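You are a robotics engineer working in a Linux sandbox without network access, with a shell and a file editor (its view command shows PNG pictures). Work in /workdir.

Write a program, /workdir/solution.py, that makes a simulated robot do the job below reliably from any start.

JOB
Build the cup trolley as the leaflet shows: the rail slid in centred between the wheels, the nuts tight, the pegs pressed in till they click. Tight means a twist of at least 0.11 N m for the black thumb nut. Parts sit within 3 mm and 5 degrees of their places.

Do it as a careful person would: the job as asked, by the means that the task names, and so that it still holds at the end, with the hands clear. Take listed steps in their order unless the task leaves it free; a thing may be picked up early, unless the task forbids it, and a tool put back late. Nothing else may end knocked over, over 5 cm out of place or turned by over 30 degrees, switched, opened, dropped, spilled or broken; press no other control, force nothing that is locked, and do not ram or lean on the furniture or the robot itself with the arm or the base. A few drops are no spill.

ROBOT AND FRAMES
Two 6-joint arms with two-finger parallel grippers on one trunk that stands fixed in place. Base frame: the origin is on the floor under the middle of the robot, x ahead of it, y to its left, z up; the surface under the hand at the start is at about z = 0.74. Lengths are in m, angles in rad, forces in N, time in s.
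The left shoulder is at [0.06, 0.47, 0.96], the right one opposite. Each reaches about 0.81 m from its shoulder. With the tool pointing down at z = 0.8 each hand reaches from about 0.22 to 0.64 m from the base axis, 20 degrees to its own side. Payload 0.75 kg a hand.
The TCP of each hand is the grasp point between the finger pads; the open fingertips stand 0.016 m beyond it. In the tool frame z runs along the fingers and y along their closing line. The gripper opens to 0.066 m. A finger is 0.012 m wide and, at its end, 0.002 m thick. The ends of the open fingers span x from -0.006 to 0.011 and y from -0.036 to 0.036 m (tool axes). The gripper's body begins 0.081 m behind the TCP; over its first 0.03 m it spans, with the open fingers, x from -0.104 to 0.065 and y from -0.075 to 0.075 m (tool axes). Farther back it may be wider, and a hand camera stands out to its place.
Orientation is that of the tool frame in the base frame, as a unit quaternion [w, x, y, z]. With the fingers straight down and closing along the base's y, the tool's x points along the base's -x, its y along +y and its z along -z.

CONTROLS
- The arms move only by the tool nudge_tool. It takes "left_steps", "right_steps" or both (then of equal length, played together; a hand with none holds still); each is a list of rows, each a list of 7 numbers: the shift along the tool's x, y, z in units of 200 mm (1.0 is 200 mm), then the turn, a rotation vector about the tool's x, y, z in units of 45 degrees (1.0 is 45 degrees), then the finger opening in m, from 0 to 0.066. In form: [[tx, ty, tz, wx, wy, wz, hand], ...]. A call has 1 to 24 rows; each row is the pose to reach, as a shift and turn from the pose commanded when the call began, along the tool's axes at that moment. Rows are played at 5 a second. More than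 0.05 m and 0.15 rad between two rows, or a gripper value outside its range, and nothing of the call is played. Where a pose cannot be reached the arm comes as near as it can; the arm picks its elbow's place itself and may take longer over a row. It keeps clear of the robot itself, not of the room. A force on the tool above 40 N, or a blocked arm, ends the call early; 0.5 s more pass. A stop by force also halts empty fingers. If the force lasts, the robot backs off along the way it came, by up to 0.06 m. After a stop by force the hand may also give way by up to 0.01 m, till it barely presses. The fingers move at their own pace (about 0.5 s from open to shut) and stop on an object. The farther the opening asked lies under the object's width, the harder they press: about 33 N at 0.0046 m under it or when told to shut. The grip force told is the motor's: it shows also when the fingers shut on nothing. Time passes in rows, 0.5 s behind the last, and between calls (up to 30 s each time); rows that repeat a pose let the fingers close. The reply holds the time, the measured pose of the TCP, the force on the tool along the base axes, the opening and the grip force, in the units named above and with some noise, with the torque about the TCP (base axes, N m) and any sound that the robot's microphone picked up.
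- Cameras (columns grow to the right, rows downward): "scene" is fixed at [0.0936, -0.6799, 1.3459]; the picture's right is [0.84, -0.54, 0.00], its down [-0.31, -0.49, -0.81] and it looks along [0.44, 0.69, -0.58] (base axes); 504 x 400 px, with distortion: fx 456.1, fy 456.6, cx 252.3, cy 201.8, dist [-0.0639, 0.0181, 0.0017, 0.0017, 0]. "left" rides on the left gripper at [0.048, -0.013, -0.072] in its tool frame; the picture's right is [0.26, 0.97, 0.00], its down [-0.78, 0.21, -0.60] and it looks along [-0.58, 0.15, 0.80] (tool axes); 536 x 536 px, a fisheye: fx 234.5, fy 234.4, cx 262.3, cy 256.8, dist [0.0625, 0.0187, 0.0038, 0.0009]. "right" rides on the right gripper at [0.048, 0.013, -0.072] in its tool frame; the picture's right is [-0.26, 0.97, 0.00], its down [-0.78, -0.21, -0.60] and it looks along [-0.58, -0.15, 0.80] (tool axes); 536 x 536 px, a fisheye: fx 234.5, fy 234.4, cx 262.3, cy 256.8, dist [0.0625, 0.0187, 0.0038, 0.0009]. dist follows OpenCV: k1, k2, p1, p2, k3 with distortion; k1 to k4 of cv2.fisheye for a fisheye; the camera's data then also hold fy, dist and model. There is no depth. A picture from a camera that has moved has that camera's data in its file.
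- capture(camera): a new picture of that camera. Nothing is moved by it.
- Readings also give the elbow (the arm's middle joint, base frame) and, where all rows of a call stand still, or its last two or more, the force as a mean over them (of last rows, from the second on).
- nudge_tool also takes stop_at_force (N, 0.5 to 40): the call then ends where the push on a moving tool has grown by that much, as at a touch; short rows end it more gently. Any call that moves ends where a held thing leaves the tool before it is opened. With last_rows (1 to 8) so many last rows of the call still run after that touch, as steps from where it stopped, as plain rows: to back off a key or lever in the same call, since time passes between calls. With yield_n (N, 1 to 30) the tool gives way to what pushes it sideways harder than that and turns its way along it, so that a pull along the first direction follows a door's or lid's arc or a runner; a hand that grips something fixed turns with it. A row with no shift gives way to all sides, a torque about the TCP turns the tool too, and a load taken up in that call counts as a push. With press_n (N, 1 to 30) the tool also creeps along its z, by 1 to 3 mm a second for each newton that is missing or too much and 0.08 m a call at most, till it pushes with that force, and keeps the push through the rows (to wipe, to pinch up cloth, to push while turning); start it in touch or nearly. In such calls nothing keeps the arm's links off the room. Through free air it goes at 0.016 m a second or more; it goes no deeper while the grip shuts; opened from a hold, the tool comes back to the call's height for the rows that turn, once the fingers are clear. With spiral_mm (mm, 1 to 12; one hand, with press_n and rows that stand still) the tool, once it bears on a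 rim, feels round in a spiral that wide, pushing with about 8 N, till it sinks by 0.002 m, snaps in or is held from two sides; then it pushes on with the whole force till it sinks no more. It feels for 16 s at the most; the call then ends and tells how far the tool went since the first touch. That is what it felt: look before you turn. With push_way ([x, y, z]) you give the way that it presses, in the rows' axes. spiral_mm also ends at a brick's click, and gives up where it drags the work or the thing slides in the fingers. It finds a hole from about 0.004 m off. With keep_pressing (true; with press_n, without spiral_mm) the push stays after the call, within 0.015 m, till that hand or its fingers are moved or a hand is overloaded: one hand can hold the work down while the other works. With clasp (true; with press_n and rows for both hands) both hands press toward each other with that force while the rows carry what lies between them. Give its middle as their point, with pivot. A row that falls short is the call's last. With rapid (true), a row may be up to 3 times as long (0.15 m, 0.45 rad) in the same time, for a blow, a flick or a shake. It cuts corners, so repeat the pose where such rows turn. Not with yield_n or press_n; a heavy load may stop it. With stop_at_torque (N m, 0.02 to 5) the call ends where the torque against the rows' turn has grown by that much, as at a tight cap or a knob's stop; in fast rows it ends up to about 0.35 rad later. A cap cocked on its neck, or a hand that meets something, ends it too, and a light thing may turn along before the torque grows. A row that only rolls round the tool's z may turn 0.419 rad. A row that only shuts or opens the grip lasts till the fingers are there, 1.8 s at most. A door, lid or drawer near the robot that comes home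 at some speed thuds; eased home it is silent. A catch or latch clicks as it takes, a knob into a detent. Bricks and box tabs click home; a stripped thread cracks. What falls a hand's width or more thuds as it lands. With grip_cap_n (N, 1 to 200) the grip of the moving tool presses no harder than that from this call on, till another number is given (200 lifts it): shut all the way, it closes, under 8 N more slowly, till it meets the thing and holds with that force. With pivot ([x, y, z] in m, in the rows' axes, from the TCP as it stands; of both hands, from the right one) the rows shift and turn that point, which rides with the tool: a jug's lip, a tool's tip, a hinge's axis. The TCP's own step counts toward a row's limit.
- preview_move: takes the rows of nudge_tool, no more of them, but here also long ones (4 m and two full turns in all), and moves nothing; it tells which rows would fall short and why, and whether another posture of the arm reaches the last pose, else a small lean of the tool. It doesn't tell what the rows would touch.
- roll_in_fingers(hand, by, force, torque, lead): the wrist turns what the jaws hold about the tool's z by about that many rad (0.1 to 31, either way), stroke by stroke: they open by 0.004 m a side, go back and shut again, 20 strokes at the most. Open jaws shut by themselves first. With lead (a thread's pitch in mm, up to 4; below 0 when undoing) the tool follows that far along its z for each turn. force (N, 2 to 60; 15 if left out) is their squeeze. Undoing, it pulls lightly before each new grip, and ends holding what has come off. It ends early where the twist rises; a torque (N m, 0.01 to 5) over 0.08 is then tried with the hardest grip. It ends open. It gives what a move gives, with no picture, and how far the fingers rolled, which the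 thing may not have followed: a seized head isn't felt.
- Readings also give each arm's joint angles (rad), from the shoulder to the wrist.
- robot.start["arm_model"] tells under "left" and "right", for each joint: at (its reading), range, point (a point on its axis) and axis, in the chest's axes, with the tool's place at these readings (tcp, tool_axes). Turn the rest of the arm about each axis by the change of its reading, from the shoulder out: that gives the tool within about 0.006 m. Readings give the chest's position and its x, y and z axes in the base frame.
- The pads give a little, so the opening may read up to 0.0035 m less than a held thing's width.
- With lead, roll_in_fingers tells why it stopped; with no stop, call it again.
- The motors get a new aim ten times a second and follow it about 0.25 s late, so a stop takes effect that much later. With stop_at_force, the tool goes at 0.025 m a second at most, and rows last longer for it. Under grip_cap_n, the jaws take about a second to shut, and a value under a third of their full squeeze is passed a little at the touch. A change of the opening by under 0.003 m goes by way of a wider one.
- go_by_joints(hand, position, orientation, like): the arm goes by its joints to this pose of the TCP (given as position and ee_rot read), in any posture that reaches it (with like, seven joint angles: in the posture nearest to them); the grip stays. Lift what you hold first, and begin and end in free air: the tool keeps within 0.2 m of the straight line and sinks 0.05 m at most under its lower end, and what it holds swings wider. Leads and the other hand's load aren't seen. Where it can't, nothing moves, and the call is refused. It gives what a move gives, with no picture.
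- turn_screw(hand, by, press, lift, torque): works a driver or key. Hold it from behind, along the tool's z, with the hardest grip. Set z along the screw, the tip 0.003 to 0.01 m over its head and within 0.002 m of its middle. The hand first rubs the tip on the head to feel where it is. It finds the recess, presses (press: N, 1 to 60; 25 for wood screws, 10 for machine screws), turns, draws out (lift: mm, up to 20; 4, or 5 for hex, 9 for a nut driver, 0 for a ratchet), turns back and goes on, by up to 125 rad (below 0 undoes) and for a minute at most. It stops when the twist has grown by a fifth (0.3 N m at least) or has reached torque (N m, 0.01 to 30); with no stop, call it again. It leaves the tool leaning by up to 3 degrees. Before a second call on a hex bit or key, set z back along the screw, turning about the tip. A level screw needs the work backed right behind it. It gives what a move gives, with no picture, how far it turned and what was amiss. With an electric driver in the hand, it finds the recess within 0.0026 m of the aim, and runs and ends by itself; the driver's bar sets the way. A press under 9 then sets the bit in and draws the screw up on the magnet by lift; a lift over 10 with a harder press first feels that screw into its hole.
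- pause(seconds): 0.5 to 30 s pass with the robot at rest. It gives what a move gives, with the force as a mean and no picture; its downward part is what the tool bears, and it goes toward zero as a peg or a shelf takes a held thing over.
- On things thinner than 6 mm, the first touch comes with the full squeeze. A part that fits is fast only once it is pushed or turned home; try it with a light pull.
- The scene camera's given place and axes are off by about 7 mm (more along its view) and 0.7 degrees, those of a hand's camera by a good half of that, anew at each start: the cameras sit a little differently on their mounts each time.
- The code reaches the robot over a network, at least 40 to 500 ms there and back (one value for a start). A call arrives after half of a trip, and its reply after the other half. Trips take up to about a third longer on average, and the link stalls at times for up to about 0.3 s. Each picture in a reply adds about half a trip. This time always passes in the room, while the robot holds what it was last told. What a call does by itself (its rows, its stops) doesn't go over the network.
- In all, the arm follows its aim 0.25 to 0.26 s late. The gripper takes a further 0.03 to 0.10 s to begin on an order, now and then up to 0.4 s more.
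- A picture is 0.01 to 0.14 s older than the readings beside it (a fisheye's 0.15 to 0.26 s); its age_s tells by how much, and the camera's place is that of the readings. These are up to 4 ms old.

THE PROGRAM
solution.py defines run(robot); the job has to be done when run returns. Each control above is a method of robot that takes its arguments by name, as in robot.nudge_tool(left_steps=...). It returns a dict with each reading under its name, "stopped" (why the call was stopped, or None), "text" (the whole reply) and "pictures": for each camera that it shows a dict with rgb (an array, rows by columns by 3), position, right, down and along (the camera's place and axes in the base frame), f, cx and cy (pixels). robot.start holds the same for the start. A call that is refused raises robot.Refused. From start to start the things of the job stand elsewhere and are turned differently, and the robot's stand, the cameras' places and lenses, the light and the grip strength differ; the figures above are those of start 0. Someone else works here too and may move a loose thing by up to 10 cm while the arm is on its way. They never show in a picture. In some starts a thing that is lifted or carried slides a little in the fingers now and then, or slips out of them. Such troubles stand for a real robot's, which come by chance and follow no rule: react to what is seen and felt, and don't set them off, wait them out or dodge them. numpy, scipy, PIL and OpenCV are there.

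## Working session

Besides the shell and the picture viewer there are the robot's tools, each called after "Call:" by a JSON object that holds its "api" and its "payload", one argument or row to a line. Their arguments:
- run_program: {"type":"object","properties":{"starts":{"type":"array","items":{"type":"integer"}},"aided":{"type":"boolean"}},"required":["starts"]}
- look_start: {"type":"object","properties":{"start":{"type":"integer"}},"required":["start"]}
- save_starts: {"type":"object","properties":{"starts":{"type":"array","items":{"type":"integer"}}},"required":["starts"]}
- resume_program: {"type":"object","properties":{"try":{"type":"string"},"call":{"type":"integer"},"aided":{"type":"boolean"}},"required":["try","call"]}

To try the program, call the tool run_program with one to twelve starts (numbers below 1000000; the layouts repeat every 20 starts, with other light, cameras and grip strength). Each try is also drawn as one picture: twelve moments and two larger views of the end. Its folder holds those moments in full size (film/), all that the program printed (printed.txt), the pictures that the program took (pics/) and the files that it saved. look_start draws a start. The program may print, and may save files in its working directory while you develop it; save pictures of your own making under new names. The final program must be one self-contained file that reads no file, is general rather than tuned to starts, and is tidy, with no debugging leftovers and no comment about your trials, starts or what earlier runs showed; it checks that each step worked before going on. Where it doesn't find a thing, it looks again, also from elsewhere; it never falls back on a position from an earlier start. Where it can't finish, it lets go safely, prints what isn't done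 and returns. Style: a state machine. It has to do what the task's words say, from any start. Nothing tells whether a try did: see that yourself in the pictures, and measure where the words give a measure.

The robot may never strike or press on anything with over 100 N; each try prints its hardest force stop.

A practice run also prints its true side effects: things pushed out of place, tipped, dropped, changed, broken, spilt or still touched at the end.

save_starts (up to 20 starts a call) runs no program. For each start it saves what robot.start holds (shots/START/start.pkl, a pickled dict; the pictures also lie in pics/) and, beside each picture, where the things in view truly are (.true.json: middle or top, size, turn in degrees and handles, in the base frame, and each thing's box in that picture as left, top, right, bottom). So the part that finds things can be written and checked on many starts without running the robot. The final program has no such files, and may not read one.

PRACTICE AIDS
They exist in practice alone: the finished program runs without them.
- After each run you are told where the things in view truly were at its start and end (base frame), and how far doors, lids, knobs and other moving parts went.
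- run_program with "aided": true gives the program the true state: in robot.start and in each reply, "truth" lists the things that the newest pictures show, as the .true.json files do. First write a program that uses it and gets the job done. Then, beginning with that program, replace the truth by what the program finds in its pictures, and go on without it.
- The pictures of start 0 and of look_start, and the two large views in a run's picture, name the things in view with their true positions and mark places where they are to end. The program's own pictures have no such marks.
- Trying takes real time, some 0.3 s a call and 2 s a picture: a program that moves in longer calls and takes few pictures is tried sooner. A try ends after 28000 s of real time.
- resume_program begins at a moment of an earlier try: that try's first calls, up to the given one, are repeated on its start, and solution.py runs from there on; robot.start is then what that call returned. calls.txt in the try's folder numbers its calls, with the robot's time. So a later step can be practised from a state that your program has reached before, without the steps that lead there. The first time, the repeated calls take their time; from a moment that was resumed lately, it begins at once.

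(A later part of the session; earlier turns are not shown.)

```bash
cd /workdir; ls; wc -l src/*.py; cat src/job.py
```

```text
__pycache__
det.py
hand.py
lib.py
maps
mem.log
pics
runs
shots
solution.py
src
src_ctx4
src_ctx6
src_ctx7
src_ctx8
start0
tools
v
vis.py
   140 src/cam.py
   127 src/det.py
   235 src/geo.py
   225 src/hands.py
   594 src/job.py
    81 src/kin.py
    27 src/kit.py
   202 src/motion.py
   262 src/plan.py
   215 src/survey.py
   225 src/world.py
  2333 total
from hands import *


# ---------------------------------------------------------------- the job

STUD_TIP, SHOULDER, DECK_TOP, BOSS_TOP, PIN_TOUCH = MM * np.array([56, 38, 50, 62, 43])
PIN, WHEELBASE = 7 * MM, 112 * MM
PITCH, FREE_RUN, STROKE, TIGHT = 1 * MM, 36.0, 2.8, 0.11
PATIENCE, MOST_STEPS = 7, 150


class Job(Hands):
    """The steps of the leaflet as states; each does one part and names the next state."""

    def __init__(self, robot):
        super().__init__(robot)
        self.state, self.steps = "survey", 0
        self.plate, self.station, self.way = None, None, None
        self.history = []  # dev
        self.troubles, self.loose_nut, self.turned, self.unclicked = [], None, 0.0, 0

    def step(self):
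        """Runs the present state; a trouble leads to recovery, and too many without progress to giving up."""
        try:
            self.state, self.steps = getattr(self, self.state)(), self.steps + 1
        except (Trouble, ValueError, IndexError) as trouble:
            print(f"{self.state}: {trouble}")
            import traceback; isinstance(trouble, Trouble) or print(traceback.format_exc()); self.history.append(self.state)  # dev
            self.troubles.append(self.state)
            self.state = "recover"
        if self.state != "done" and (len(self.troubles) > PATIENCE or self.steps > MOST_STEPS):
            self.state = self.give_up()

    # -- what the steps share

    def reserved(self):
        return np.vstack([stand(self.station, 0.02), lane(self.station, 0.01), track(self.way, 0.01)])

    def free_seats(self, kind, spots):
        taken = self.plate.has(kind)
        return [frame(spot + SEAT[kind] * MM * UP) for spot in spots if all(norm(spot[:2] - T[:2, 3]) > 0.01 for T in taken)]

    def build_in(self, kind, seat):
        self.plate.join(kind, seat)
        self.lost, self.troubles = None, []

    def fetch(self, parts, seat, tilts=TILTS):
        """Picks up the part that is easiest to take to a seat, by way of a stop on the table if need be."""
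        parts = [part for part in parts if part.pose[2, 3] > TABLE + 3 * MM] or parts
        for _ in range(3):
            goal, things = self.plate.pose @ seat, self.things()
            move, part = min(((best_move(part, goal, things, tilts), part) for part in parts), key=lambda o: o[0].cost)
            if move.cost > 12:
                cost, first, stopping = min((best_stop(part, goal, things, self.ground, self.reserved(), tilts) + (part,)
                                             for part in parts), key=lambda o: o[0])
                if cost + 4 < move.cost:
                    self.shift(stopping, first)
                    continue
            if np.isfinite(move.cost):
                arm = self.pick(part, move)
                return arm, frame(seat[:3, 3], self.plate.pose[:3, :3].T @ move.goal[:3, :3])
        raise Trouble(f"no way to bring the {parts[0].kind}")

    def over(self, arm, seat, height, base=None):
        """The tool's pose that holds its part over a seat on the trolley or another base, at a height above the table."""
        return (base or self.plate).pose @ raised(seat, height - seat[2, 3]) @ inv(arm.grasp)

    def see(self, arm, base=None):
        """A look at the trolley or another base, which must be about where it was."""
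        base = base or self.plate
        view = self.look(arm, base)
        if view.support.get(base, 0) < 0.4:
            raise Trouble(f"the {base.kind} isn't where it was")
        return view

    def align(self, arm, target, base=None):
        """Looks and corrects till the held part is where it should be, as the trolley stands."""
        for _ in range(3):
            self.see(arm, base)
            off = norm(gap(arm.tool, target())[:2])
            self.body.reach(arm, target())
            if off < 4 * MM:
                break

    def work_in(self, arm, at, rim, radius, swing=0.0, depth=2.5 * MM, push=3.2):
        """Lowers the held part past a rim; while it bears on that, moves it about under a light push. Tells if it sank."""
        def sunk():
            print(f"   sunk {-gap(at(rim), arm.tool)[2] / MM:.1f}", gap(at(rim), arm.tool)[:2] / MM)  # dev
            return gap(at(rim), arm.tool)[2] < -depth

        way = line(arm.tool, at(rim + 3 * MM), 2.5 * MM) + line(at(rim + 3 * MM), at(rim - 2 * MM), 0.8 * MM)
        self.body.press(arm, way + way[-1:] * 3, [0] * len(way) + [0.7, 1.4, 2])
        for size in (1, 2):
            if sunk():
                return True
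            middle = (at(rim) @ arm.grasp)[:3, 3]
            self.body.press(arm, twisted(wiggled(at(rim - MM), size * radius), middle, size * swing), push)
        return sunk()

    def enter(self, arm, at, rim, radius, base=None, **options):
        """Works the held part in past a rim; where it doesn't go, lifts it and takes new aim."""
        for _ in range(4):
            if self.work_in(arm, at, rim, radius, **options):
                return
            self.body.go(arm, at(rim + 5 * MM), 0.004)
            self.align(arm, lambda: at(rim + 4 * MM), base)
        raise Trouble(f"the {arm.held.kind} doesn't go in")

    def face_station(self, part):
        """Names that end of a long part its front which points more the station's way."""
        if abs(wrapped(yaw_of(part.pose) - yaw_of(self.station))) > np.pi / 2:
            part.turn_round()
            self.world.add(part, (2 * MM, 2 * MM, 2 * DEG))

    def stands_well(self):
        """Whether the trolley can be built where the plate stands."""
        plate = self.plate
        return station_strain(plate.pose, 0) < station_strain(self.station, 8 * MM) + 5 \
            and not in_the_way([plate.pose], plate.pose, self.world.parts, 4 * MM)

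    def right_way_round(self, view, seat):
        """The deck's seat, turned so that its peg holes lie as a view shows them."""
        return max((seat, seat @ frame(R=rot_z(np.pi))),
                   key=lambda place: Outline(view, Part("deck", self.plate.pose @ place), self.world.parts).support())

    def find_on(self, view, kind, seat, most):
        """Looks for a part on its seat or up to a height over it; gives the support and how far it lies from the seat."""
        fits = []
        for z in np.arange(0, most + MM, 2 * MM):
            part = Part("spacer top" if kind == "spacer" else kind, self.plate.pose @ raised(seat, z))
            support = fit_alone([view], part, self.world.parts, part.pose, np.r_[0.5, 0.5, 2, 1, 1, 1] * MM, (4, 3, 2, 2))
            fits.append((support, gap(self.plate.pose @ seat, part.pose)[:3]))
        return max(fits, key=lambda fit: fit[0] - 150 * norm(fit[1][:2]))

    # -- the states

    def survey(self):
        """Finds every part that isn't built in yet; looks again from elsewhere while one is missing."""
        world, views = self.world, []
        trolley = [self.plate] if self.plate and self.plate.joined else []
        built = [kind for part in trolley for kind in ["plate"] + [joined for joined, _ in part.joined]]
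        wanted = {kind: count - built.count(kind) for kind, count in COUNT.items()}
        for aside in ASIDES:
            views += self.look_round(aside)
            self.ground = survey(world, views, wanted, trolley, self.misses)
            missing = [kind for kind, count in wanted.items() if len(world.of_kind(kind)) < count]
            if not missing:
                break
            print("missing", missing)  # dev
        else:
            self.lost = Part(missing[0], self.plate.pose) if trolley else None
            raise Trouble("can't find the " + ", ".join(missing))
        self.plate = world.of_kind("plate")[0]
        if self.plate.has("rail"):
            return "nuts" if self.plate.has("deck") else "centre_rail"
        if not (trolley and self.stands_well()):
            self.station = choose_station(self.plate, world, self.ground)
            self.way = [self.station]
        return "set_plate"

    def recover(self):
        """Frees the hands after a trouble."""
        for arm in self.arms.values():
            if arm.held:
                self.put_aside(arm)
            elif arm.tool[2, 3] < TABLE + 0.1:
                self.body.grip(arm, min(max(arm.width + 0.008, 0.029), OPEN), 2)
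                self.body.lift(arm, 0.05)
        if self.lost and self.lost is self.plate:
            if not self.plate.joined:
                self.world.remove(self.plate)
            self.lost = None
        return "search" if self.lost else "survey"

    def put_aside(self, arm):
        """Sets down what a hand holds: a peg in its holder, other parts where there is room, failing that where they are."""
        part = arm.held
        if part is self.plate:
            self.leave(arm)
        elif not self.holds(arm, part.kind) or self.troubles[-2:] == ["recover"] * 2:
            self.let_go(arm)
        elif part.kind == "peg" and self.troubles[-1] != "recover":
            self.return_peg(arm)
        else:
            self.body.lift(arm, 0.03, 0.008)
            part.pose = arm.tool @ arm.grasp
            places = [(cost + 20 * norm(place[:2, 3] - part.xy) + strain(arm.hand, place @ inv(arm.grasp)), place)
                      for place, cost in free_places(part, self.things(), self.ground, self.reserved())]
            if not places:
                raise Trouble(f"there is no room for the {part.kind}")
            self.put(arm, min(places, key=lambda offer: offer[0])[1])

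    def search(self):
        """Looks for a lost part round the place where it left the fingers; it may have fallen on its seat."""
        part, plate, self.lost = self.lost, self.plate, None
        broken_off = [state for state in self.troubles if state not in ("recover", "search")][-1]
        if part in self.world.parts:
            self.world.remove(part)
        views = self.look_closely(part.xy, plate)
        support, place = hunt(views, part, self.world.parts), inv(plate.pose) @ part.pose
        print(f"   hunt {part.kind} {support:.2f}", place[:3, 3] / MM, turn_of(place[:3, :3]) / DEG)  # dev
        if support < 0.36 or part.pose[2, 2] < np.cos(35 * DEG):
            return "survey"
        if not self.take_as_seated(part.kind, place, views[0]):
            if part.pose[2, 3] < TABLE + 3 * MM:
                part.pose = on_table(*part.xy, yaw_of(part.pose))
            self.world.add(part, (2 * MM, 2 * MM, 2 * DEG))
        return broken_off

    def take_as_seated(self, kind, place, view):
        """Builds in a part that was found at a place on the trolley, if that is its seat; a nut may be just on its stud."""
        spots = STUDS if kind in ("spacer", "wheel", "nut") else [place[:3, 3] * (kind == "rail", 0, 0)]
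        for seat in self.free_seats(kind, spots):
            off = place[:3, 3] - seat[:3, 3]
            if kind != "peg" and norm(off[:2]) < 3 * MM and -4 * MM < off[2] < (9 if spots is STUDS else 3) * MM \
                    and (kind in ROUND or abs(place[1, 0]) < 0.05 and abs(seat[0, 3]) < 0.05):
                self.build_in(kind, self.right_way_round(view, seat) if kind == "deck" else seat)
                if kind == "nut":
                    arms = sorted(self.arms.values(), key=lambda arm: norm((self.plate.pose @ seat)[:3, 3] - shoulder(arm.hand)))
                    self.loose_nut, self.turned = (arms[0], seat), 0.0
                return True
        return False

    def return_peg(self, arm):
        holder, pegs = self.world.of_kind("holder")[0], self.world.of_kind("peg")
        seats = [frame((x, 0, 0), rot_z(turn)) for x in PEG_ROW for turn in HEADINGS
                 if all(norm(apply(holder.pose, (x, 0, 0))[:2] - peg.xy) > 0.01 for peg in pegs)]
        points = hand_points(opening_for("peg"))
        seat = min(seats, key=lambda seat: stance_cost(arm.hand, [self.over(arm, seat, 0, holder)], points, self.things())[0])
        at = partial(self.over, arm, seat, base=holder)
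        self.travel(arm, at(PIN + 15 * MM))
        self.align(arm, lambda: at(PIN + 4 * MM), holder)
        self.enter(arm, at, PIN, 0.9 * MM, holder, depth=2 * MM, push=2.2)
        self.body.go(arm, at(0), 0.002, free=False)
        self.leave(arm)

    def set_plate(self):
        """Slides the plate to the station; in stages, if no hand can hold it all the way."""
        plate = self.plate
        self.face_station(plate)
        if self.stands_well():
            self.station, self.way = plate.pose, [plate.pose]
            return "spacers"
        way = best_way(plate.pose, self.station, self.world.parts, self.ground, 13 * MM)[1]
        if way is None:
            raise Trouble("the peg holder is in the way")
        self.way, offers = way, []
        if in_the_way(way, self.station, self.world.parts, 13 * MM):
            return "clear"
        for k in range(3):
            stage = way[:len(way) - k * len(way) // 3]
            move = best_move(plate, stage[-1], self.things())
            if move.hand and all(self.arms[move.hand].reaches(T @ move.grasp) for T in stage):
                offers.append((move.cost + (-3 if move.grip == "axle" else 6) * k, move, stage))
        if not offers:
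            raise Trouble("no way to move the plate")
        self.slide(plate, *min(offers, key=lambda offer: offer[0])[1:])
        return "set_plate"

    def clear(self):
        """Moves aside a part that lies where the trolley is to be built."""
        blocking = in_the_way(self.way, self.station, self.world.parts, 13 * MM)
        offers = [best_stop(part, raised(self.station, 0.04), self.things(), self.ground, self.reserved(),
                            TILTS[:1] if part.kind == "nut" else TILTS) + (part,) for part in blocking]
        _, move, part = min(offers, key=lambda offer: offer[0])
        self.shift(part, move)
        return "set_plate"

    def spacers(self):
        return "spacers" if self.slip_on("spacer") else "wheels"

    def wheels(self):
        return "wheels" if self.slip_on("wheel") else "rail"

    def slip_on(self, kind):
        """Puts a spacer or a wheel on the next axle; tells whether there was one."""
        seats = self.free_seats(kind, STUDS)
        if not seats:
            return False
        arm, seat = self.fetch(self.world.of_kind(kind), seats[0])
        at = partial(self.over, arm, seat)
        self.travel(arm, at(STUD_TIP + 12 * MM))
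        self.align(arm, lambda: at(STUD_TIP + 5 * MM))
        self.enter(arm, at, STUD_TIP, 1.3 * MM, push=2.2)
        self.enter(arm, at, SHOULDER, 1.1 * MM, swing=6 * DEG)
        self.body.go(arm, at(seat[2, 3] + 2 * MM), 0.004, free=False)
        print("   down", gap(at(seat[2, 3]), arm.tool)[:3] / MM)  # dev
< truncated lines 321-329 >
..._tilt(self):
        return min(TILTS[:4], key=lambda tilt: feed_strain(self.plate.pose, tilt, 6 * MM))

    def rail(self):
        """Slides the rail in till it lies in both pairs of wheels; its front comes to each pair from a little above."""
        if self.plate.has("rail"):
            return "centre_rail"
        body, plate, rail = self.body, self.plate, self.world.of_kind("rail")[0]
        self.face_station(rail)
        arm, seat = self.fetch([rail], frame((RAIL_START, 0, SEAT["rail"] * MM)), [self.feed_tilt()])

        def at(front, lift):
            slope = (lift - 0.7 * MM) / (front + WHEELBASE / 2) if front > 0 else 0
            return plate.pose @ frame((front, 0, seat[2, 3] + lift), rot_y(-slope)) @ frame((-0.11, 0, 0)) @ inv(arm.grasp)

        self.travel(arm, at(RAIL_START + 0.11, 15 * MM))
        self.align(arm, lambda: at(RAIL_START + 0.11, 3 * MM))
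        for pair in (-WHEELBASE / 2, WHEELBASE / 2):
            for lift in MM * np.array([0, 2.5, -2, 4.5, -3.5, 0]):
                body.go(arm, at(pair - 15 * MM, lift + 2 * MM), 0.006, free=pair < 0)
                self.align(arm, lambda: at(pair - 14 * MM, lift + 2 * MM))
                before = plate.pose  # dev
                fronts = np.arange(-13, 7, 1.2)
                lifts = np.interp(fronts, (-9, -5, 0), (lift + 2 * MM, lift - MM, lift / 2 + 0.5 * MM))
                body.follow(arm, [at(pair + front * MM, z) for front, z in zip(fronts, lifts)], free=False)
                self.see(arm)
                front = apply(inv(plate.pose) @ rail.pose, (0.11, 0, 0))[0]
                print(f"   pair {(front - pair) / MM:.1f}", gap(before, plate.pose)[:2] / MM)  # dev
                if front > pair - 3.5 * MM:
                    break
            else:
                body.go(arm, at(RAIL_START + 0.11, MM), 0.006, free=False)
                raise Trouble("the rail doesn't go between the wheels")
        body.go(arm, at(WHEELBASE / 2 + 13 * MM, 0), 0.003, free=False)
        self.build_in("rail", frame(((inv(plate.pose) @ self.let_go(arm).pose)[0, 3], 0, seat[2, 3])))
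        return "centre_rail"

    def rail_offset(self, view):
        """How far the rail lies from the middle, by its ends in a view."""
        plate = self.plate
        seat = plate.take_off("rail")
        rail = Part("rail", plate.pose @ seat)
        support = fit_alone([view], rail, [plate], plate.pose, (10 * MM, 0.3 * MM, 0.3 * MM, 1e-4, 1e-4, 1e-4), (12, 8, 5, 3, 2, 2))
        offset = apply(inv(plate.pose), rail.pose[:3, 3])[0]
        plate.join("rail", frame((offset, 0, seat[2, 3])))
        print(f"   rail {support:.2f} {offset / MM:.1f}")  # dev
        return offset

    def centre_rail(self):
        """Takes the rail by its end and moves it to the middle."""
        body, plate, arm, tilt = self.body, self.plate, self.use("right"), self.feed_tilt()

        def at(offset):
            return grasp_pose("rail", apply(plate.pose, (offset - 0.098, 0, SEAT["rail"] * MM)), yaw_of(plate.pose), tilt)

        body.retrack(arm)
        self.travel(arm, raised(at(plate.has("rail")[0][0, 3]), 0.035), opening_for("rail"))
        for near_enough in MM * np.array([1.3, 1.3, 1.5, 1.8, 2, 2]):
            offset = self.rail_offset(self.see(arm))
            if abs(offset) < near_enough:
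                return "pad" if len(plate.has("nut")) == len(STUDS) else "deck"
            body.go(arm, at(offset), 0.007)
            body.reach(arm, at(offset))
            body.grip(arm, 0, 2)
            start, shift = arm.tool, -offset - np.sign(offset) * 0.7 * MM
            body.go(arm, nudged(start, np.r_[shift * plate.pose[:3, 0], 0, 0, 0]), 0.004, free=False)
            offset += gap(start, arm.tool)[:3] @ plate.pose[:3, 0]
            plate.join("rail", frame((offset, 0, plate.take_off("rail")[2, 3])))
            body.grip(arm, opening_for("rail"), 2)
            body.lift(arm, 0.035)
        raise Trouble("the rail doesn't stay in the middle")

    def vantage(self, arm, view, T):
        """The pose beside T from which the camera sees most of the trolley past the held part."""
        offers = []
        for far in (0.065, 0.085):
            for way in np.arange(12) * 30 * DEG:
                aside = nudged(T, np.r_[rot_z(way)[:, 0] * far, 0, 0, 0])
                view.pose, arm.held.pose = aside @ arm.calibration.mount, aside @ arm.grasp
                outline = Outline(view, self.plate, self.world.parts + [arm.held])
                if len(outline.P) > 20 and np.isfinite(strain(arm.hand, aside)):
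                    W = apply(self.plate.pose, outline.P)
                    g = view.pull(W, outline.project()[1])
                    J = np.c_[g[:, :2], np.cross(W - self.plate.pose[:3, 3], g)[:, 2] / 0.06]
                    offers.append((far * np.trace(np.linalg.inv(J.T @ J + np.eye(3))), aside))
        return min(offers, key=lambda offer: offer[0])[1]

    def deck(self):
        """Lowers the deck onto the studs, aiming by a view from aside, as it hides them from above."""
        body, plate = self.body, self.plate
        if plate.has("deck"):
            return "nuts"
        arm, seat = self.fetch(self.world.of_kind("deck"), frame(SEAT["deck"] * MM * UP))
        at = partial(self.over, arm, seat)
        view = self.look(arm)
        self.travel(arm, self.vantage(arm, view, at(STUD_TIP + 12 * MM)))
        for _ in range(5):
            self.see(arm)
            body.go(arm, at(STUD_TIP + 7 * MM), 0.012)
            self.look(arm)
            body.reach(arm, at(STUD_TIP + 4 * MM))
            if self.work_in(arm, at, STUD_TIP, 1.5 * MM, 1 * DEG):
                body.go(arm, at(SHOULDER), 0.002, free=False)
                print("   down", gap(at(SHOULDER), arm.tool)[:3] / MM)  # dev
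            self.look(arm)
            if arm.held.pose[2, 3] < TABLE + SHOULDER + 6 * MM:
                break
            body.go(arm, at(STUD_TIP + 12 * MM), 0.006)
            body.go(arm, self.vantage(arm, view, at(STUD_TIP + 12 * MM)), 0.012)
        else:
            raise Trouble("the deck doesn't go onto the studs")
        self.let_go(arm)
        plate.join("deck", seat)
        view = self.look(arm, plate)
        plate.take_off("deck")
        support, off = self.find_on(view, "deck", seat, 4 * MM)
        print(f"   deck {support:.2f}", off / MM)  # dev
        if support < 0.5 or off[2] > 3 * MM:
            raise Trouble("the deck doesn't lie on its seat")
        self.build_in("deck", self.right_way_round(view, seat))
        return "nuts"

    def nuts(self):
        """Sets a nut on the next stud and gives it a first turn."""
        if self.loose_nut:
            return "tighten"
        seats = self.free_seats("nut", STUDS)
        if not seats:
            return "pad" if self.plate.has("pad") else "centre_rail"
        arm, seat = self.fetch(self.world.of_kind("nut"), seats[0], TILTS[:1])

        def at(height, twist):
            turn = arm.calibration.reading(self.over(arm, seat, height))[5] - twist
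            return self.over(arm, seat @ frame(R=rot_z(turn)), height)

        self.travel(arm, at(STUD_TIP + 12 * MM, 0.3 - STROKE))
        self.align(arm, lambda: at(STUD_TIP + 4 * MM, 0.1 - STROKE))
        twists = np.arange(0.2 - STROKE, STROKE - 0.1, 0.13)
        depths = 1.3 * np.arange(len(twists)) - 3.5
        self.body.press(arm, [at(STUD_TIP - MM * min(depth, 2), twist) for depth, twist in zip(depths, twists)],
                        2.2 * ramp(depths, 2, 5))
        arm.held, self.loose_nut, self.turned = None, (arm, seat), twists[-1] - twists[0]
        self.plate.join("nut", raised(seat, 5 * MM))
        return "tighten"

    def tighten(self):
        """Screws the loose nut down stroke by stroke, near its seat in short steps, till it resists three fresh grips."""
        if not self.loose_nut:
            return "nuts"
        body, plate, (arm, seat), firm = self.body, self.plate, self.loose_nut, 0

        def at(height):
            T = grasp_pose("nut", apply(plate.pose, (seat[0, 3], seat[1, 3], height - MM)), 0, 0)
            return T @ frame(R=rot_z(-STROKE - arm.calibration.reading(T)[5]))

        if norm(gap(arm.tool, at(STUD_TIP))[:3]) > 0.015:
            body.retrack(self.use(arm.hand))
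            self.travel(arm, at(STUD_TIP + 0.02), 0.029)
        for _ in range(20):
            body.grip(arm, 0.029)
            if firm == 3:
                body.lift(arm, 0.04)
                self.loose_nut, self.troubles = None, []
                return "nuts"
            body.roll(arm, -STROKE)
            view = self.see(arm)
            plate.take_off("nut")
            support, off = self.find_on(view, "nut", seat, 6 * MM)
            print(f"   nut {support:.2f}", off / MM, gap(arm.tool, at(seat[2, 3] + off[2]))[:3] / MM, end=" ")  # dev
            if support < 0.4:
                self.loose_nut, self.lost = None, Part("nut", plate.pose @ seat)
                raise Trouble("the nut isn't on its stud")
            plate.join("nut", raised(seat, off[2] * (not firm)))
            body.reach(arm, at(seat[2, 3] + off[2]), 0.7 * MM, 1.5 * MM, 3)
            body.grip(arm, 0)
            if self.holds(arm, "nut"):
                if off[2] > 4.8 * MM:
                    body.press(arm, [arm.tool], [2.2])
                free = min(FREE_RUN - self.turned, 2 * np.pi * (off[2] - 0.8 * MM) / PITCH)
                firm += self.turn_nut(arm, free) and (off[2] < 1.6 * MM or self.turned > FREE_RUN)
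                self.turned += arm.q[5] + STROKE
                print(f"turned {self.turned:.1f}", end="")  # dev
            print()  # dev
        raise Trouble("the nut doesn't get tight")

    def turn_nut(self, arm, free):
        """One stroke, fast as far as the nut surely runs free; tells whether it ended at a twist that is tight."""
        if free > 0.5:
            self.body.roll(arm, min(STROKE, arm.aim[5] + free), rest=0)
            print(f"[{free:.1f}] {arm.twist:.2f}", end=" ")  # dev
        while arm.aim[5] < STROKE - 0.01 and self.holds(arm, "nut"):
            self.body.roll(arm, min(STROKE, arm.aim[5] + 0.35), rest=0)
            print(f"{arm.twist:.2f}", end=" ")  # dev
            if arm.twist > TIGHT + 0.01:
                return True
        return False

    def pad(self):
        """Sets the cork pad over the deck's boss."""
        if self.plate.has("pad"):
            return "pegs"
        arm, seat = self.fetch(self.world.of_kind("pad"), frame(SEAT["pad"] * MM * UP))
        at = partial(self.over, arm, seat)
        self.travel(arm, at(BOSS_TOP + 15 * MM))
        self.align(arm, lambda: at(BOSS_TOP + 5 * MM))
        self.enter(arm, at, BOSS_TOP, 1.5 * MM)
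        self.body.go(arm, at(DECK_TOP - 2 * MM), 0.002, free=False)
        print("   down", gap(at(DECK_TOP), arm.tool)[:3] / MM)  # dev
        if gap(at(DECK_TOP), arm.tool)[2] > 2 * MM:
            self.body.press(arm, wiggled(at(DECK_TOP), MM), 5)
        self.let_go(arm)
        support, off = self.find_on(self.see(arm), "pad", seat, 12 * MM)
        print(f"   pad {support:.2f}", off / MM)  # dev
        if support < 0.45 or off[2] > 3 * MM:
            raise Trouble("the pad doesn't lie on the deck")
        self.build_in("pad", seat)
        return "pegs"

    def pegs(self):
        """Stands a peg in the next hole and presses it in."""
        body, plate = self.body, self.plate
        seats = self.free_seats("peg", PEG_HOLES @ plate.has("deck")[0][:3, :3].T)
        if not seats:
            return "finish"
        arm, seat = self.fetch(self.world.of_kind("peg"), seats[0])
        at = partial(self.over, arm, seat)
        self.travel(arm, at(PIN_TOUCH + 15 * MM))
        body.clicked = False
        for _ in range(4):
            self.align(arm, lambda: at(PIN_TOUCH + 4 * MM))
            self.enter(arm, at, PIN_TOUCH, 0.9 * MM, depth=2 * MM, push=2.2)
            if self.press_home(arm, at):
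                break
            body.go(arm, at(PIN_TOUCH + 5 * MM), 0.004)
        else:
            raise Trouble("the peg doesn't find its hole")
        body.go(arm, at(seat[2, 3]), free=False)
        self.let_go(arm)
        self.build_in("peg", seat)
        if not body.clicked:
            self.unclicked += 1
        view = self.see(arm)  # dev
        plate.take_off("peg")  # dev
        print("   lean", self.lean_of([view], seat))  # dev
        plate.join("peg", seat)  # dev
        return "pegs"

    def press_home(self, arm, at):
        """Sets the held peg upright and presses it, ever harder, till it clicks; tells whether it is in its hole."""
        body = self.body
        if not body.clicked:
            self.see(arm)
        for force in range(5, 25, 2):
            if body.clicked:
                break
            aim = at(PIN_TOUCH - 4.5 * MM)
            way = [aim] * 2 if force < 16 else wiggled(aim, 0.5 * MM)
            body.press(arm, way, [force - 1] + [force] * (len(way) - 1))
            print("   press", force, gap(at(0), arm.tool)[:3] / MM)  # dev
            if force > 6 and gap(at(PIN_TOUCH), arm.tool)[2] > -2.5 * MM and not body.clicked:
                return False
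        return True

    def lean_of(self, views, seat):  # dev
        mouth = self.plate.pose @ frame((seat[0, 3], seat[1, 3], DECK_TOP))  # dev
        peg, fits = Part("peg", mouth), []  # dev
        for lean in bench_grid((-9, -9), (10, 10), 4.5).reshape(-1, 2) * DEG:  # dev
            peg.pose = mouth @ frame(R=spin(np.r_[lean, 0])) @ frame((0, 0, seat[2, 3] - DECK_TOP))  # dev
            support = fit_alone(views, peg, self.world.parts, peg.pose @ frame((0, 0, DECK_TOP - seat[2, 3])), (0.3 * MM, 0.3 * MM, 0.3 * MM, 5 * DEG, 5 * DEG, 1e-4), (5, 3, 2))  # dev
            fits.append((round(support, 2), np.cross(UP, peg.pose[:3, 2])[:2] / DEG))  # dev
        return max(fits, key=lambda fit: fit[0])  # dev

    def finish(self):
        """Takes the hands clear."""
        for arm in self.arms.values():
            self.park(arm)
        print(f"not done: {self.unclicked} of the pegs didn't click" if self.unclicked else "the trolley is built")
        return "done"

    def give_up(self):
        """Lets go safely, and tells what isn't done."""
        for arm in self.arms.values():
            for release in (self.put_aside, self.let_go):
                with suppress(Trouble):
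                    if arm.held:
                        release(arm)
            with suppress(Trouble):
                self.body.grip(arm, max(arm.opening, 0.029), 2)
                self.park(arm)
        left = [f"{COUNT[kind] - built} x {kind}" for kind in SEAT
                for built in [len(self.plate.has(kind)) if self.plate else 0] if built < COUNT[kind]]
        print("not done:", ", ".join(left + ["tightening a nut"] * bool(self.loose_nut)) or "taking the hands clear")
        return "done"


def run(robot):
    job = Job(robot)
    while job.state != "done":
        job.step()
```

```bash
cd /workdir; cat src/plan.py
```

```text
from motion import *


# ---------------------------------------------------------------- where the hand may stand

REACH = 0.592
TILTS = np.array([0, 10, 18, 25, 31, 37, 43, 48]) * DEG
HEADINGS = np.arange(24) * 15 * DEG
GRIPS = {  # in mm: width, room on each side, height of the pinch, its depth in the fingers, lowest place of the tips
    "plate": (57.9, 4, 47, 7, 40), "axle": (9.7, 9, 25, 10, 14),
    "spacer": (16.6, 7, 5, 3.5, 1.5), "wheel": (36, 6, 8, 5, 1.5),
    "rail": (20, 7, 11, 8, 2), "deck": (39.4, 8, 18, 6, 11.5), "nut": (20, 7, 8.5, 5.5, 2),
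    "pad": (55.6, 5.2, 10, 7, 2.5), "peg": (12, 4, 32, 8, 20)}


def opening_for(kind):
    return min(OPEN, (GRIPS[kind][0] + 2 * GRIPS[kind][1]) * MM)


def grasp_pose(kind, p, heading, tilt):
    """The tool's pose for pinching a part above the point p of its base."""
    _, _, height, depth, lowest = GRIPS[kind]
    height = max(height, lowest + 6 * np.sin(tilt) + depth * np.cos(tilt))
    across = 0 if kind == "nut" and tilt == 0 else 3.5
    return pointing(p + height * MM * UP, heading, tilt) @ frame(-MM * np.array([across, 0, 16 - depth]))


def hand_points(opening):
    """Points on the underside of the hand, in the tool's frame."""
    cuts = np.array([(16, -5, 11, 0, 3), (0, -7, 13, 0, 10), (-20, -14, 17, 2, 19), (-40, -21, 25, 4, 25), (-60, -26, 28, 6, 25)])
    cuts = np.r_[cuts, (cuts[1:] + cuts[:-1]) / 2]
    finger = MM * np.array([(x, y, z) for z, x0, x1, y0, y1 in cuts for x in (x0, (x0 + x1) / 2, x1) for y in (y0, y1)])
    body = [(x, y, -81) for x in np.linspace(-104, 65, 15) for y in np.linspace(-75, 75, 13)]
    body += [(x, y, z) for x in (-104, 70) for y in np.linspace(-75, 75, 5) for z in (-115, -160)]
    body += [(x, y, -66) for x in (40, 52, 64) for y in (-24, -8, 8, 24)]
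    return np.vstack(both_fingers(finger, opening) + [MM * np.array(body)])


def underside(part):
    """Points on the underside of a part, in its own frame."""
    P = np.c_[bench_grid((-0.12, -0.056), (0.121, 0.057), 8 * MM).reshape(-1, 2), np.zeros(31 * 15)]
    return P[part.shape.distance(P) < 4 * MM]


def clearances(P, things):
    """For each of several sets of points, how near it comes to each thing."""
    low, high = P.reshape(-1, 3).min(0)[:2], P.reshape(-1, 3).max(0)[:2]
    near = [thing for thing in things if not isinstance(thing, Part)
            or norm(thing.xy - np.clip(thing.xy, low, high)) < thing.radius + 0.02]
    return np.array([thing.distance(P).min(-1) for thing in near])


def strain(hand, T):
    """How awkward a pose is for an arm; infinite if it is out of reach."""
    q, stretch = inverse(hand, T), norm(wrist(hand, T))
    if not 0.2 < stretch < REACH or q[1] > 67 * DEG or not 10 * DEG < q[4] < 105 * DEG or abs(q[5]) > 140 * DEG:
        return np.inf
    return 2 * ramp(stretch, 0.56, REACH) ** 2 + 3 * ramp(q[1], 64.5 * DEG, 67 * DEG) ** 2 + 0.25 * q[5] ** 2 + 0.5 * q[3] ** 2


def stance_cost(hand, poses, points, things):
    """The cost of each of some poses of the tool, by reach, tilt and the room round the hand."""
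    costs = np.array([max(strain(hand, T), strain(hand, raised(T, 0.07)))
                      + 2.5 * (np.arccos(np.clip(-T[2, 2], -1, 1)) / (30 * DEG)) ** 2 for T in poses])
    able = np.flatnonzero(np.isfinite(costs))
    if len(able):
        P = np.array([apply(poses[k], points) for k in able])
        room = clearances(P, things)
        costs[able] += np.sum(4 * ramp(room, 12 * MM, 0) ** 2 + 30 * ramp(room, 1 * MM, -4 * MM), 0)
        costs[able[(room[-1] < -2 * MM) | (P[..., 2].min(1) < TABLE - MM)]] = np.inf
    return costs


def stance_costs(hand, kind, base, things, tilts=TILTS, headings=HEADINGS):
    """The cost of pinching a part that has a pose, for each tilt and heading of the tool in the part's frame."""
    poses = [base @ grasp_pose(kind, np.zeros(3), heading, tilt) for tilt in tilts for heading in headings]
    return stance_cost(hand, poses, hand_points(opening_for(kind)), things).reshape(len(tilts), len(headings))


Move = namedtuple("Move", "cost hand grip grasp goal", defaults=[None] * 4)


def holds(part):
    """The grips, spots and headings for pinching a part; the plate across the two studs at one end, or by one axle."""
    if part.kind == "plate":
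        return [("plate", spot * (1, 0, 0), HEADINGS[::12]) for spot in STUDS[::2]] + [
            ("axle", spot, HEADINGS) for spot in STUDS if not part.has("wheel")]
    if part.kind == "rail":
        return [("rail", np.array([-RAIL_GRIP, 0, 0]), HEADINGS[:1])]
    return [(part.kind, np.zeros(3), HEADINGS)]


def best_move(part, goal, things, tilts=TILTS):
    """The easiest way for one hand to pick a part up and take it to a pose; the ground is the last of the things."""
    best, others = Move(np.inf), [thing for thing in things if thing is not part]
    for hand in SIDE:
        for grip, spot, headings in holds(part):
            start = stance_costs(hand, grip, part.pose @ frame(spot), others, tilts, headings) + 25 * (grip == "axle")
            for end in [goal, goal @ frame(R=rot_z(np.pi))][:1 + (part.kind == "deck")]:
                if start.min() >= best.cost:
                    break
                finish = stance_costs(hand, grip, end @ frame(spot), others, tilts, headings)
                costs = start + (finish.min(1, keepdims=True) if part.kind in ROUND else finish)
                i, j = np.unravel_index(costs.argmin(), costs.shape)
                if part.kind in ROUND:
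                    end = end @ frame(R=rot_z(headings[finish[i].argmin()] - headings[j]))
                if costs[i, j] < best.cost:
                    best = Move(costs[i, j], hand, grip, grasp_pose(grip, spot, headings[j], tilts[i]), end)
    return best


def free_places(part, things, ground, reserved):
    """Poses on the table where a part would have room, away from reserved points."""
    xy = bench_grid((0.26, -0.36), (0.6, 0.33), 0.02).reshape(-1, 2)
    yaw = yaw_of(part.pose)
    P = at_height(xy, 0)[:, None] + underside(part)[::1 if part.kind in ROUND else 3] @ rot_z(yaw).T
    room = np.min([thing.distance(P).min(1) for thing in things if thing is not part], 0)
    room = np.minimum(room, ground.cells(ground.inside, P[..., :2]).min(1) - 0.01)
    if len(reserved):
        room = np.minimum(room, cKDTree(reserved[:, :2]).query(P[..., :2])[0].min(1) + 0.01)
    return [(on_table(*p, yaw), 4 * ramp(d, 0.04, 0.02)) for p, d in zip(xy, room) if d > 0.02]


def best_stop(part, goal, things, ground, reserved, tilts=TILTS):
    """A move to a free place from which the part is easy to take on to its goal, and the cost of both moves."""
    others, offers = [thing for thing in things if thing is not part], []
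    giver = min(SIDE, key=lambda hand: min(stance_costs(hand, grip, part.pose @ frame(spot), others, TILTS, headings).min()
                                           for grip, spot, headings in holds(part)))
    takers = [hand for hand in SIDE if np.isfinite(stance_costs(hand, part.kind, goal, [ground], tilts).min())]
    for place, cost in free_places(part, things, ground, reserved):
        far = {hand: norm(place[:2, 3] - shoulder(hand)[:2]) for hand in SIDE}
        reach = 8 * ramp(min((far[hand] for hand in takers), default=1), 0.52, 0.62) + 12 * ramp(far[giver], 0.58, 0.72) ** 2
        offers.append((cost + reach + 6 * norm(place[:2, 3] - part.xy), cost, place))
    best, tried = (np.inf, Move(np.inf)), []
    for _, cost, place in sorted(offers, key=lambda offer: offer[0]):
        if len(tried) < (5 if best[0] < 20 else 25) and all(norm(place[:2, 3] - xy) > 0.035 for xy in tried):
            tried.append(place[:2, 3])
            first = best_move(part, place, things)
            if first.cost + cost < best[0]:
                cost += first.cost + best_move(Part(part.kind, place), goal, others, tilts).cost
                best = (cost, first) if cost < best[0] else best
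    return best


def way_over(A, B, hand, points, things, margin, step):
    """Poses from A to B: straight up, across as low as is safe, and straight down."""
    start, end = inverse(hand, A), inverse(hand, B)
    n = 2 + int(max(norm(B[:3, 3] - A[:3, 3]) / step, np.abs(end - start).max() / (3.5 * step)))
    across = [frame(p, forward(hand, q)[:3, :3]) for p, q in zip(np.linspace(A[:3, 3], B[:3, 3], n), np.linspace(start, end, n))]
    for height in np.arange(min(A[2, 3], B[2, 3]), TABLE + 0.3, 0.01):
        level = [raised(T, max(0, height - T[2, 3])) for T in across]
        P = np.array([apply(T, points) for T in level])
        P = np.vstack([P, (P[1:] + P[:-1]) / 2])
        if min(clearances(P, things).min(), P[..., 2].min() - TABLE) > margin:
            break
    return line(A, level[0], step) + level[1:] + line(level[-1], B, step)


# ---------------------------------------------------------------- where the trolley is built

CHEST = 0.185
RAIL_GRIP, RAIL_START = 42 * MM, -0.197
BOTHER = {"holder": np.inf, "deck": 25, "rail": 25, "pad": 3, "nut": 3, "spacer": 3, "wheel": 3}


def zone(pose, x0, x1, half):
    """Points on the table that fill a strip along a pose's x."""
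    xy = bench_grid((x0, -half), (x1 + MM, half + MM), half / round(half / 0.008)).reshape(-1, 2)
    return apply(pose, np.c_[xy, np.zeros(len(xy))])


def stand(station, margin):
    """The table under the finished trolley."""
    return np.vstack([zone(station, -0.076 - margin, 0.076 + margin, 0.05 + margin),
                      zone(station, -0.11 - margin, 0.11 + margin, 0.01 + margin)])


def lane(station, margin):
    """The table under the rail as it comes in."""
    return zone(station, RAIL_START - 0.11 - margin, -0.08, 0.02 + margin)


def slide_way(start, station, bend=0.0):
    """The plate's poses as it slides to the station, turning as little as may be; the way may be bent to one side."""
    turn = wrapped(yaw_of(station) - yaw_of(start), np.pi)
    way = line(start, on_table(*station[:2, 3], yaw_of(start) + turn), 0.012 / (1 + abs(bend)), 0.1)
    aside = np.r_[bend * np.cross(UP, gap(start, station)[:3]), 0, 0, 0]
    return [nudged(T, aside * np.sin(np.pi * k / len(way))) for k, T in enumerate(way, 1)]


def track(way, margin):
    """The table over which the plate slides."""
    under = zone(frame(), -0.075 - margin, 0.075 + margin, 0.042 + margin)
    return np.vstack([apply(T, under) for T in way])


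def in_the_way(way, station, parts, margin):
    """The parts that lie on the plate's way or where the trolley is to stand, or would be left where the rail comes in."""
    taken, feed = np.vstack([stand(station, margin), track(way, 0.7 * margin)]), lane(station, margin)

    def lies_on(part, P):
        P = P[norm(P[:, :2] - part.xy) < part.radius]
        return len(P) and part.distance(P).min() < 0

    return [part for part in parts if part.kind in BOTHER
            and (lies_on(part, taken) or part.kind not in ("spacer", "wheel", "rail") and lies_on(part, feed))]


def best_way(start, station, parts, ground, margin):
    """The plate's way to a station for which least has to be moved aside; before it, its cost."""
    def bother(way):
        return sum(BOTHER[part.kind] for part in in_the_way(way, station, parts, margin))

    least, best = bother([station]), (np.inf, None)
    for bend in (0, 0.1, -0.1, 0.2, -0.2, 0.35, -0.35):
        cost, way = 20 * abs(bend), slide_way(start, station, bend)
        if cost + least < best[0] and (not bend or ground.cells(ground.inside, track(way, 0)[:, :2]).min() > 4 * MM):
            best = min(best, (cost + bother(way), way), key=lambda offer: offer[0])
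    return best


def lean_costs(hand, P, margin, most):
    """What it costs to tilt the tool so far that it reaches points."""
    far = norm(P[:, :2] - shoulder(hand)[:2]) + margin
    lean = np.arcsin(ramp(far, 0.582, 0.782))
    return np.where(lean <= most, 0.6 * ramp(far, 0.555, 0.582) + 2 * (lean / (30 * DEG)) ** 2, np.inf)


def station_strain(station, margin):
    """How hard the work is at a station: wheels and rail come from the right, nuts go on upright, pegs come from the left."""
    studs, around = apply(station, STUDS), apply(station, np.r_[PEG_HOLES, -PEG_HOLES])
    wheels = np.minimum(lean_costs("right", studs, margin, 34 * DEG), 3.5 + lean_costs("left", studs, margin, 30 * DEG))
    nuts = np.minimum(lean_costs("left", studs, margin, 0), 4 + lean_costs("right", studs, margin, 0))
    pegs = np.minimum(lean_costs("left", around, margin, 25 * DEG), 3 + lean_costs("right", around, margin, 25 * DEG))
    cost = 2 * wheels.sum() + nuts.sum() + pegs.sum()
    if not np.isfinite(cost) or lane(station, margin)[:, 0].min() < CHEST + 2 * margin:
        return np.inf
    return cost + min(feed_strain(station, tilt, margin) for tilt in TILTS[:4])


def feed_strain(station, tilt, margin):
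    """How hard it is for the right arm to bring the rail in with a tilt of the tool."""
    return 4 * (tilt / (30 * DEG)) ** 2 + max(
        strain("right", grasp_pose("rail", apply(station, (x, 0, 0.019)), yaw_of(station), tilt))
        for x in (RAIL_START - RAIL_GRIP, -0.08 + 2.5 * margin))


def choose_station(plate, world, ground):
    """The place for the plate that makes the work easiest."""
    places = [on_table(x, y, yaw) for x in np.arange(0.30, 0.49, 0.01) for y in np.arange(-0.17, 0.19, 0.01)
              for yaw in np.arange(40, 151, 10) * DEG]
    best = (np.inf, None)
    for cost, place in sorted(((station_strain(place, 8 * MM), place) for place in places), key=lambda offer: offer[0]):
        inside = ground.cells(ground.inside, zone(place, -0.076, 0.076, 0.05)[:, :2]).min()
        cost += 6 * ramp(inside, 0.05, 0.015) ** 2
        if cost < best[0] and inside > 0.012 and ground.distance(lane(place, 0.015)).min() > 0:
            cost += best_way(plate.pose, place, world.parts, ground, 16 * MM)[0]
            cost += sum(3 * ramp(peg.distance(stand(place, 0)).min(), 0.05, 0.015) for peg in world.of_kind("peg"))
            best = min(best, (cost, place), key=lambda offer: offer[0])
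    if best[1] is None:
        raise Trouble("there is no room to build the trolley")
    return best[1]
```

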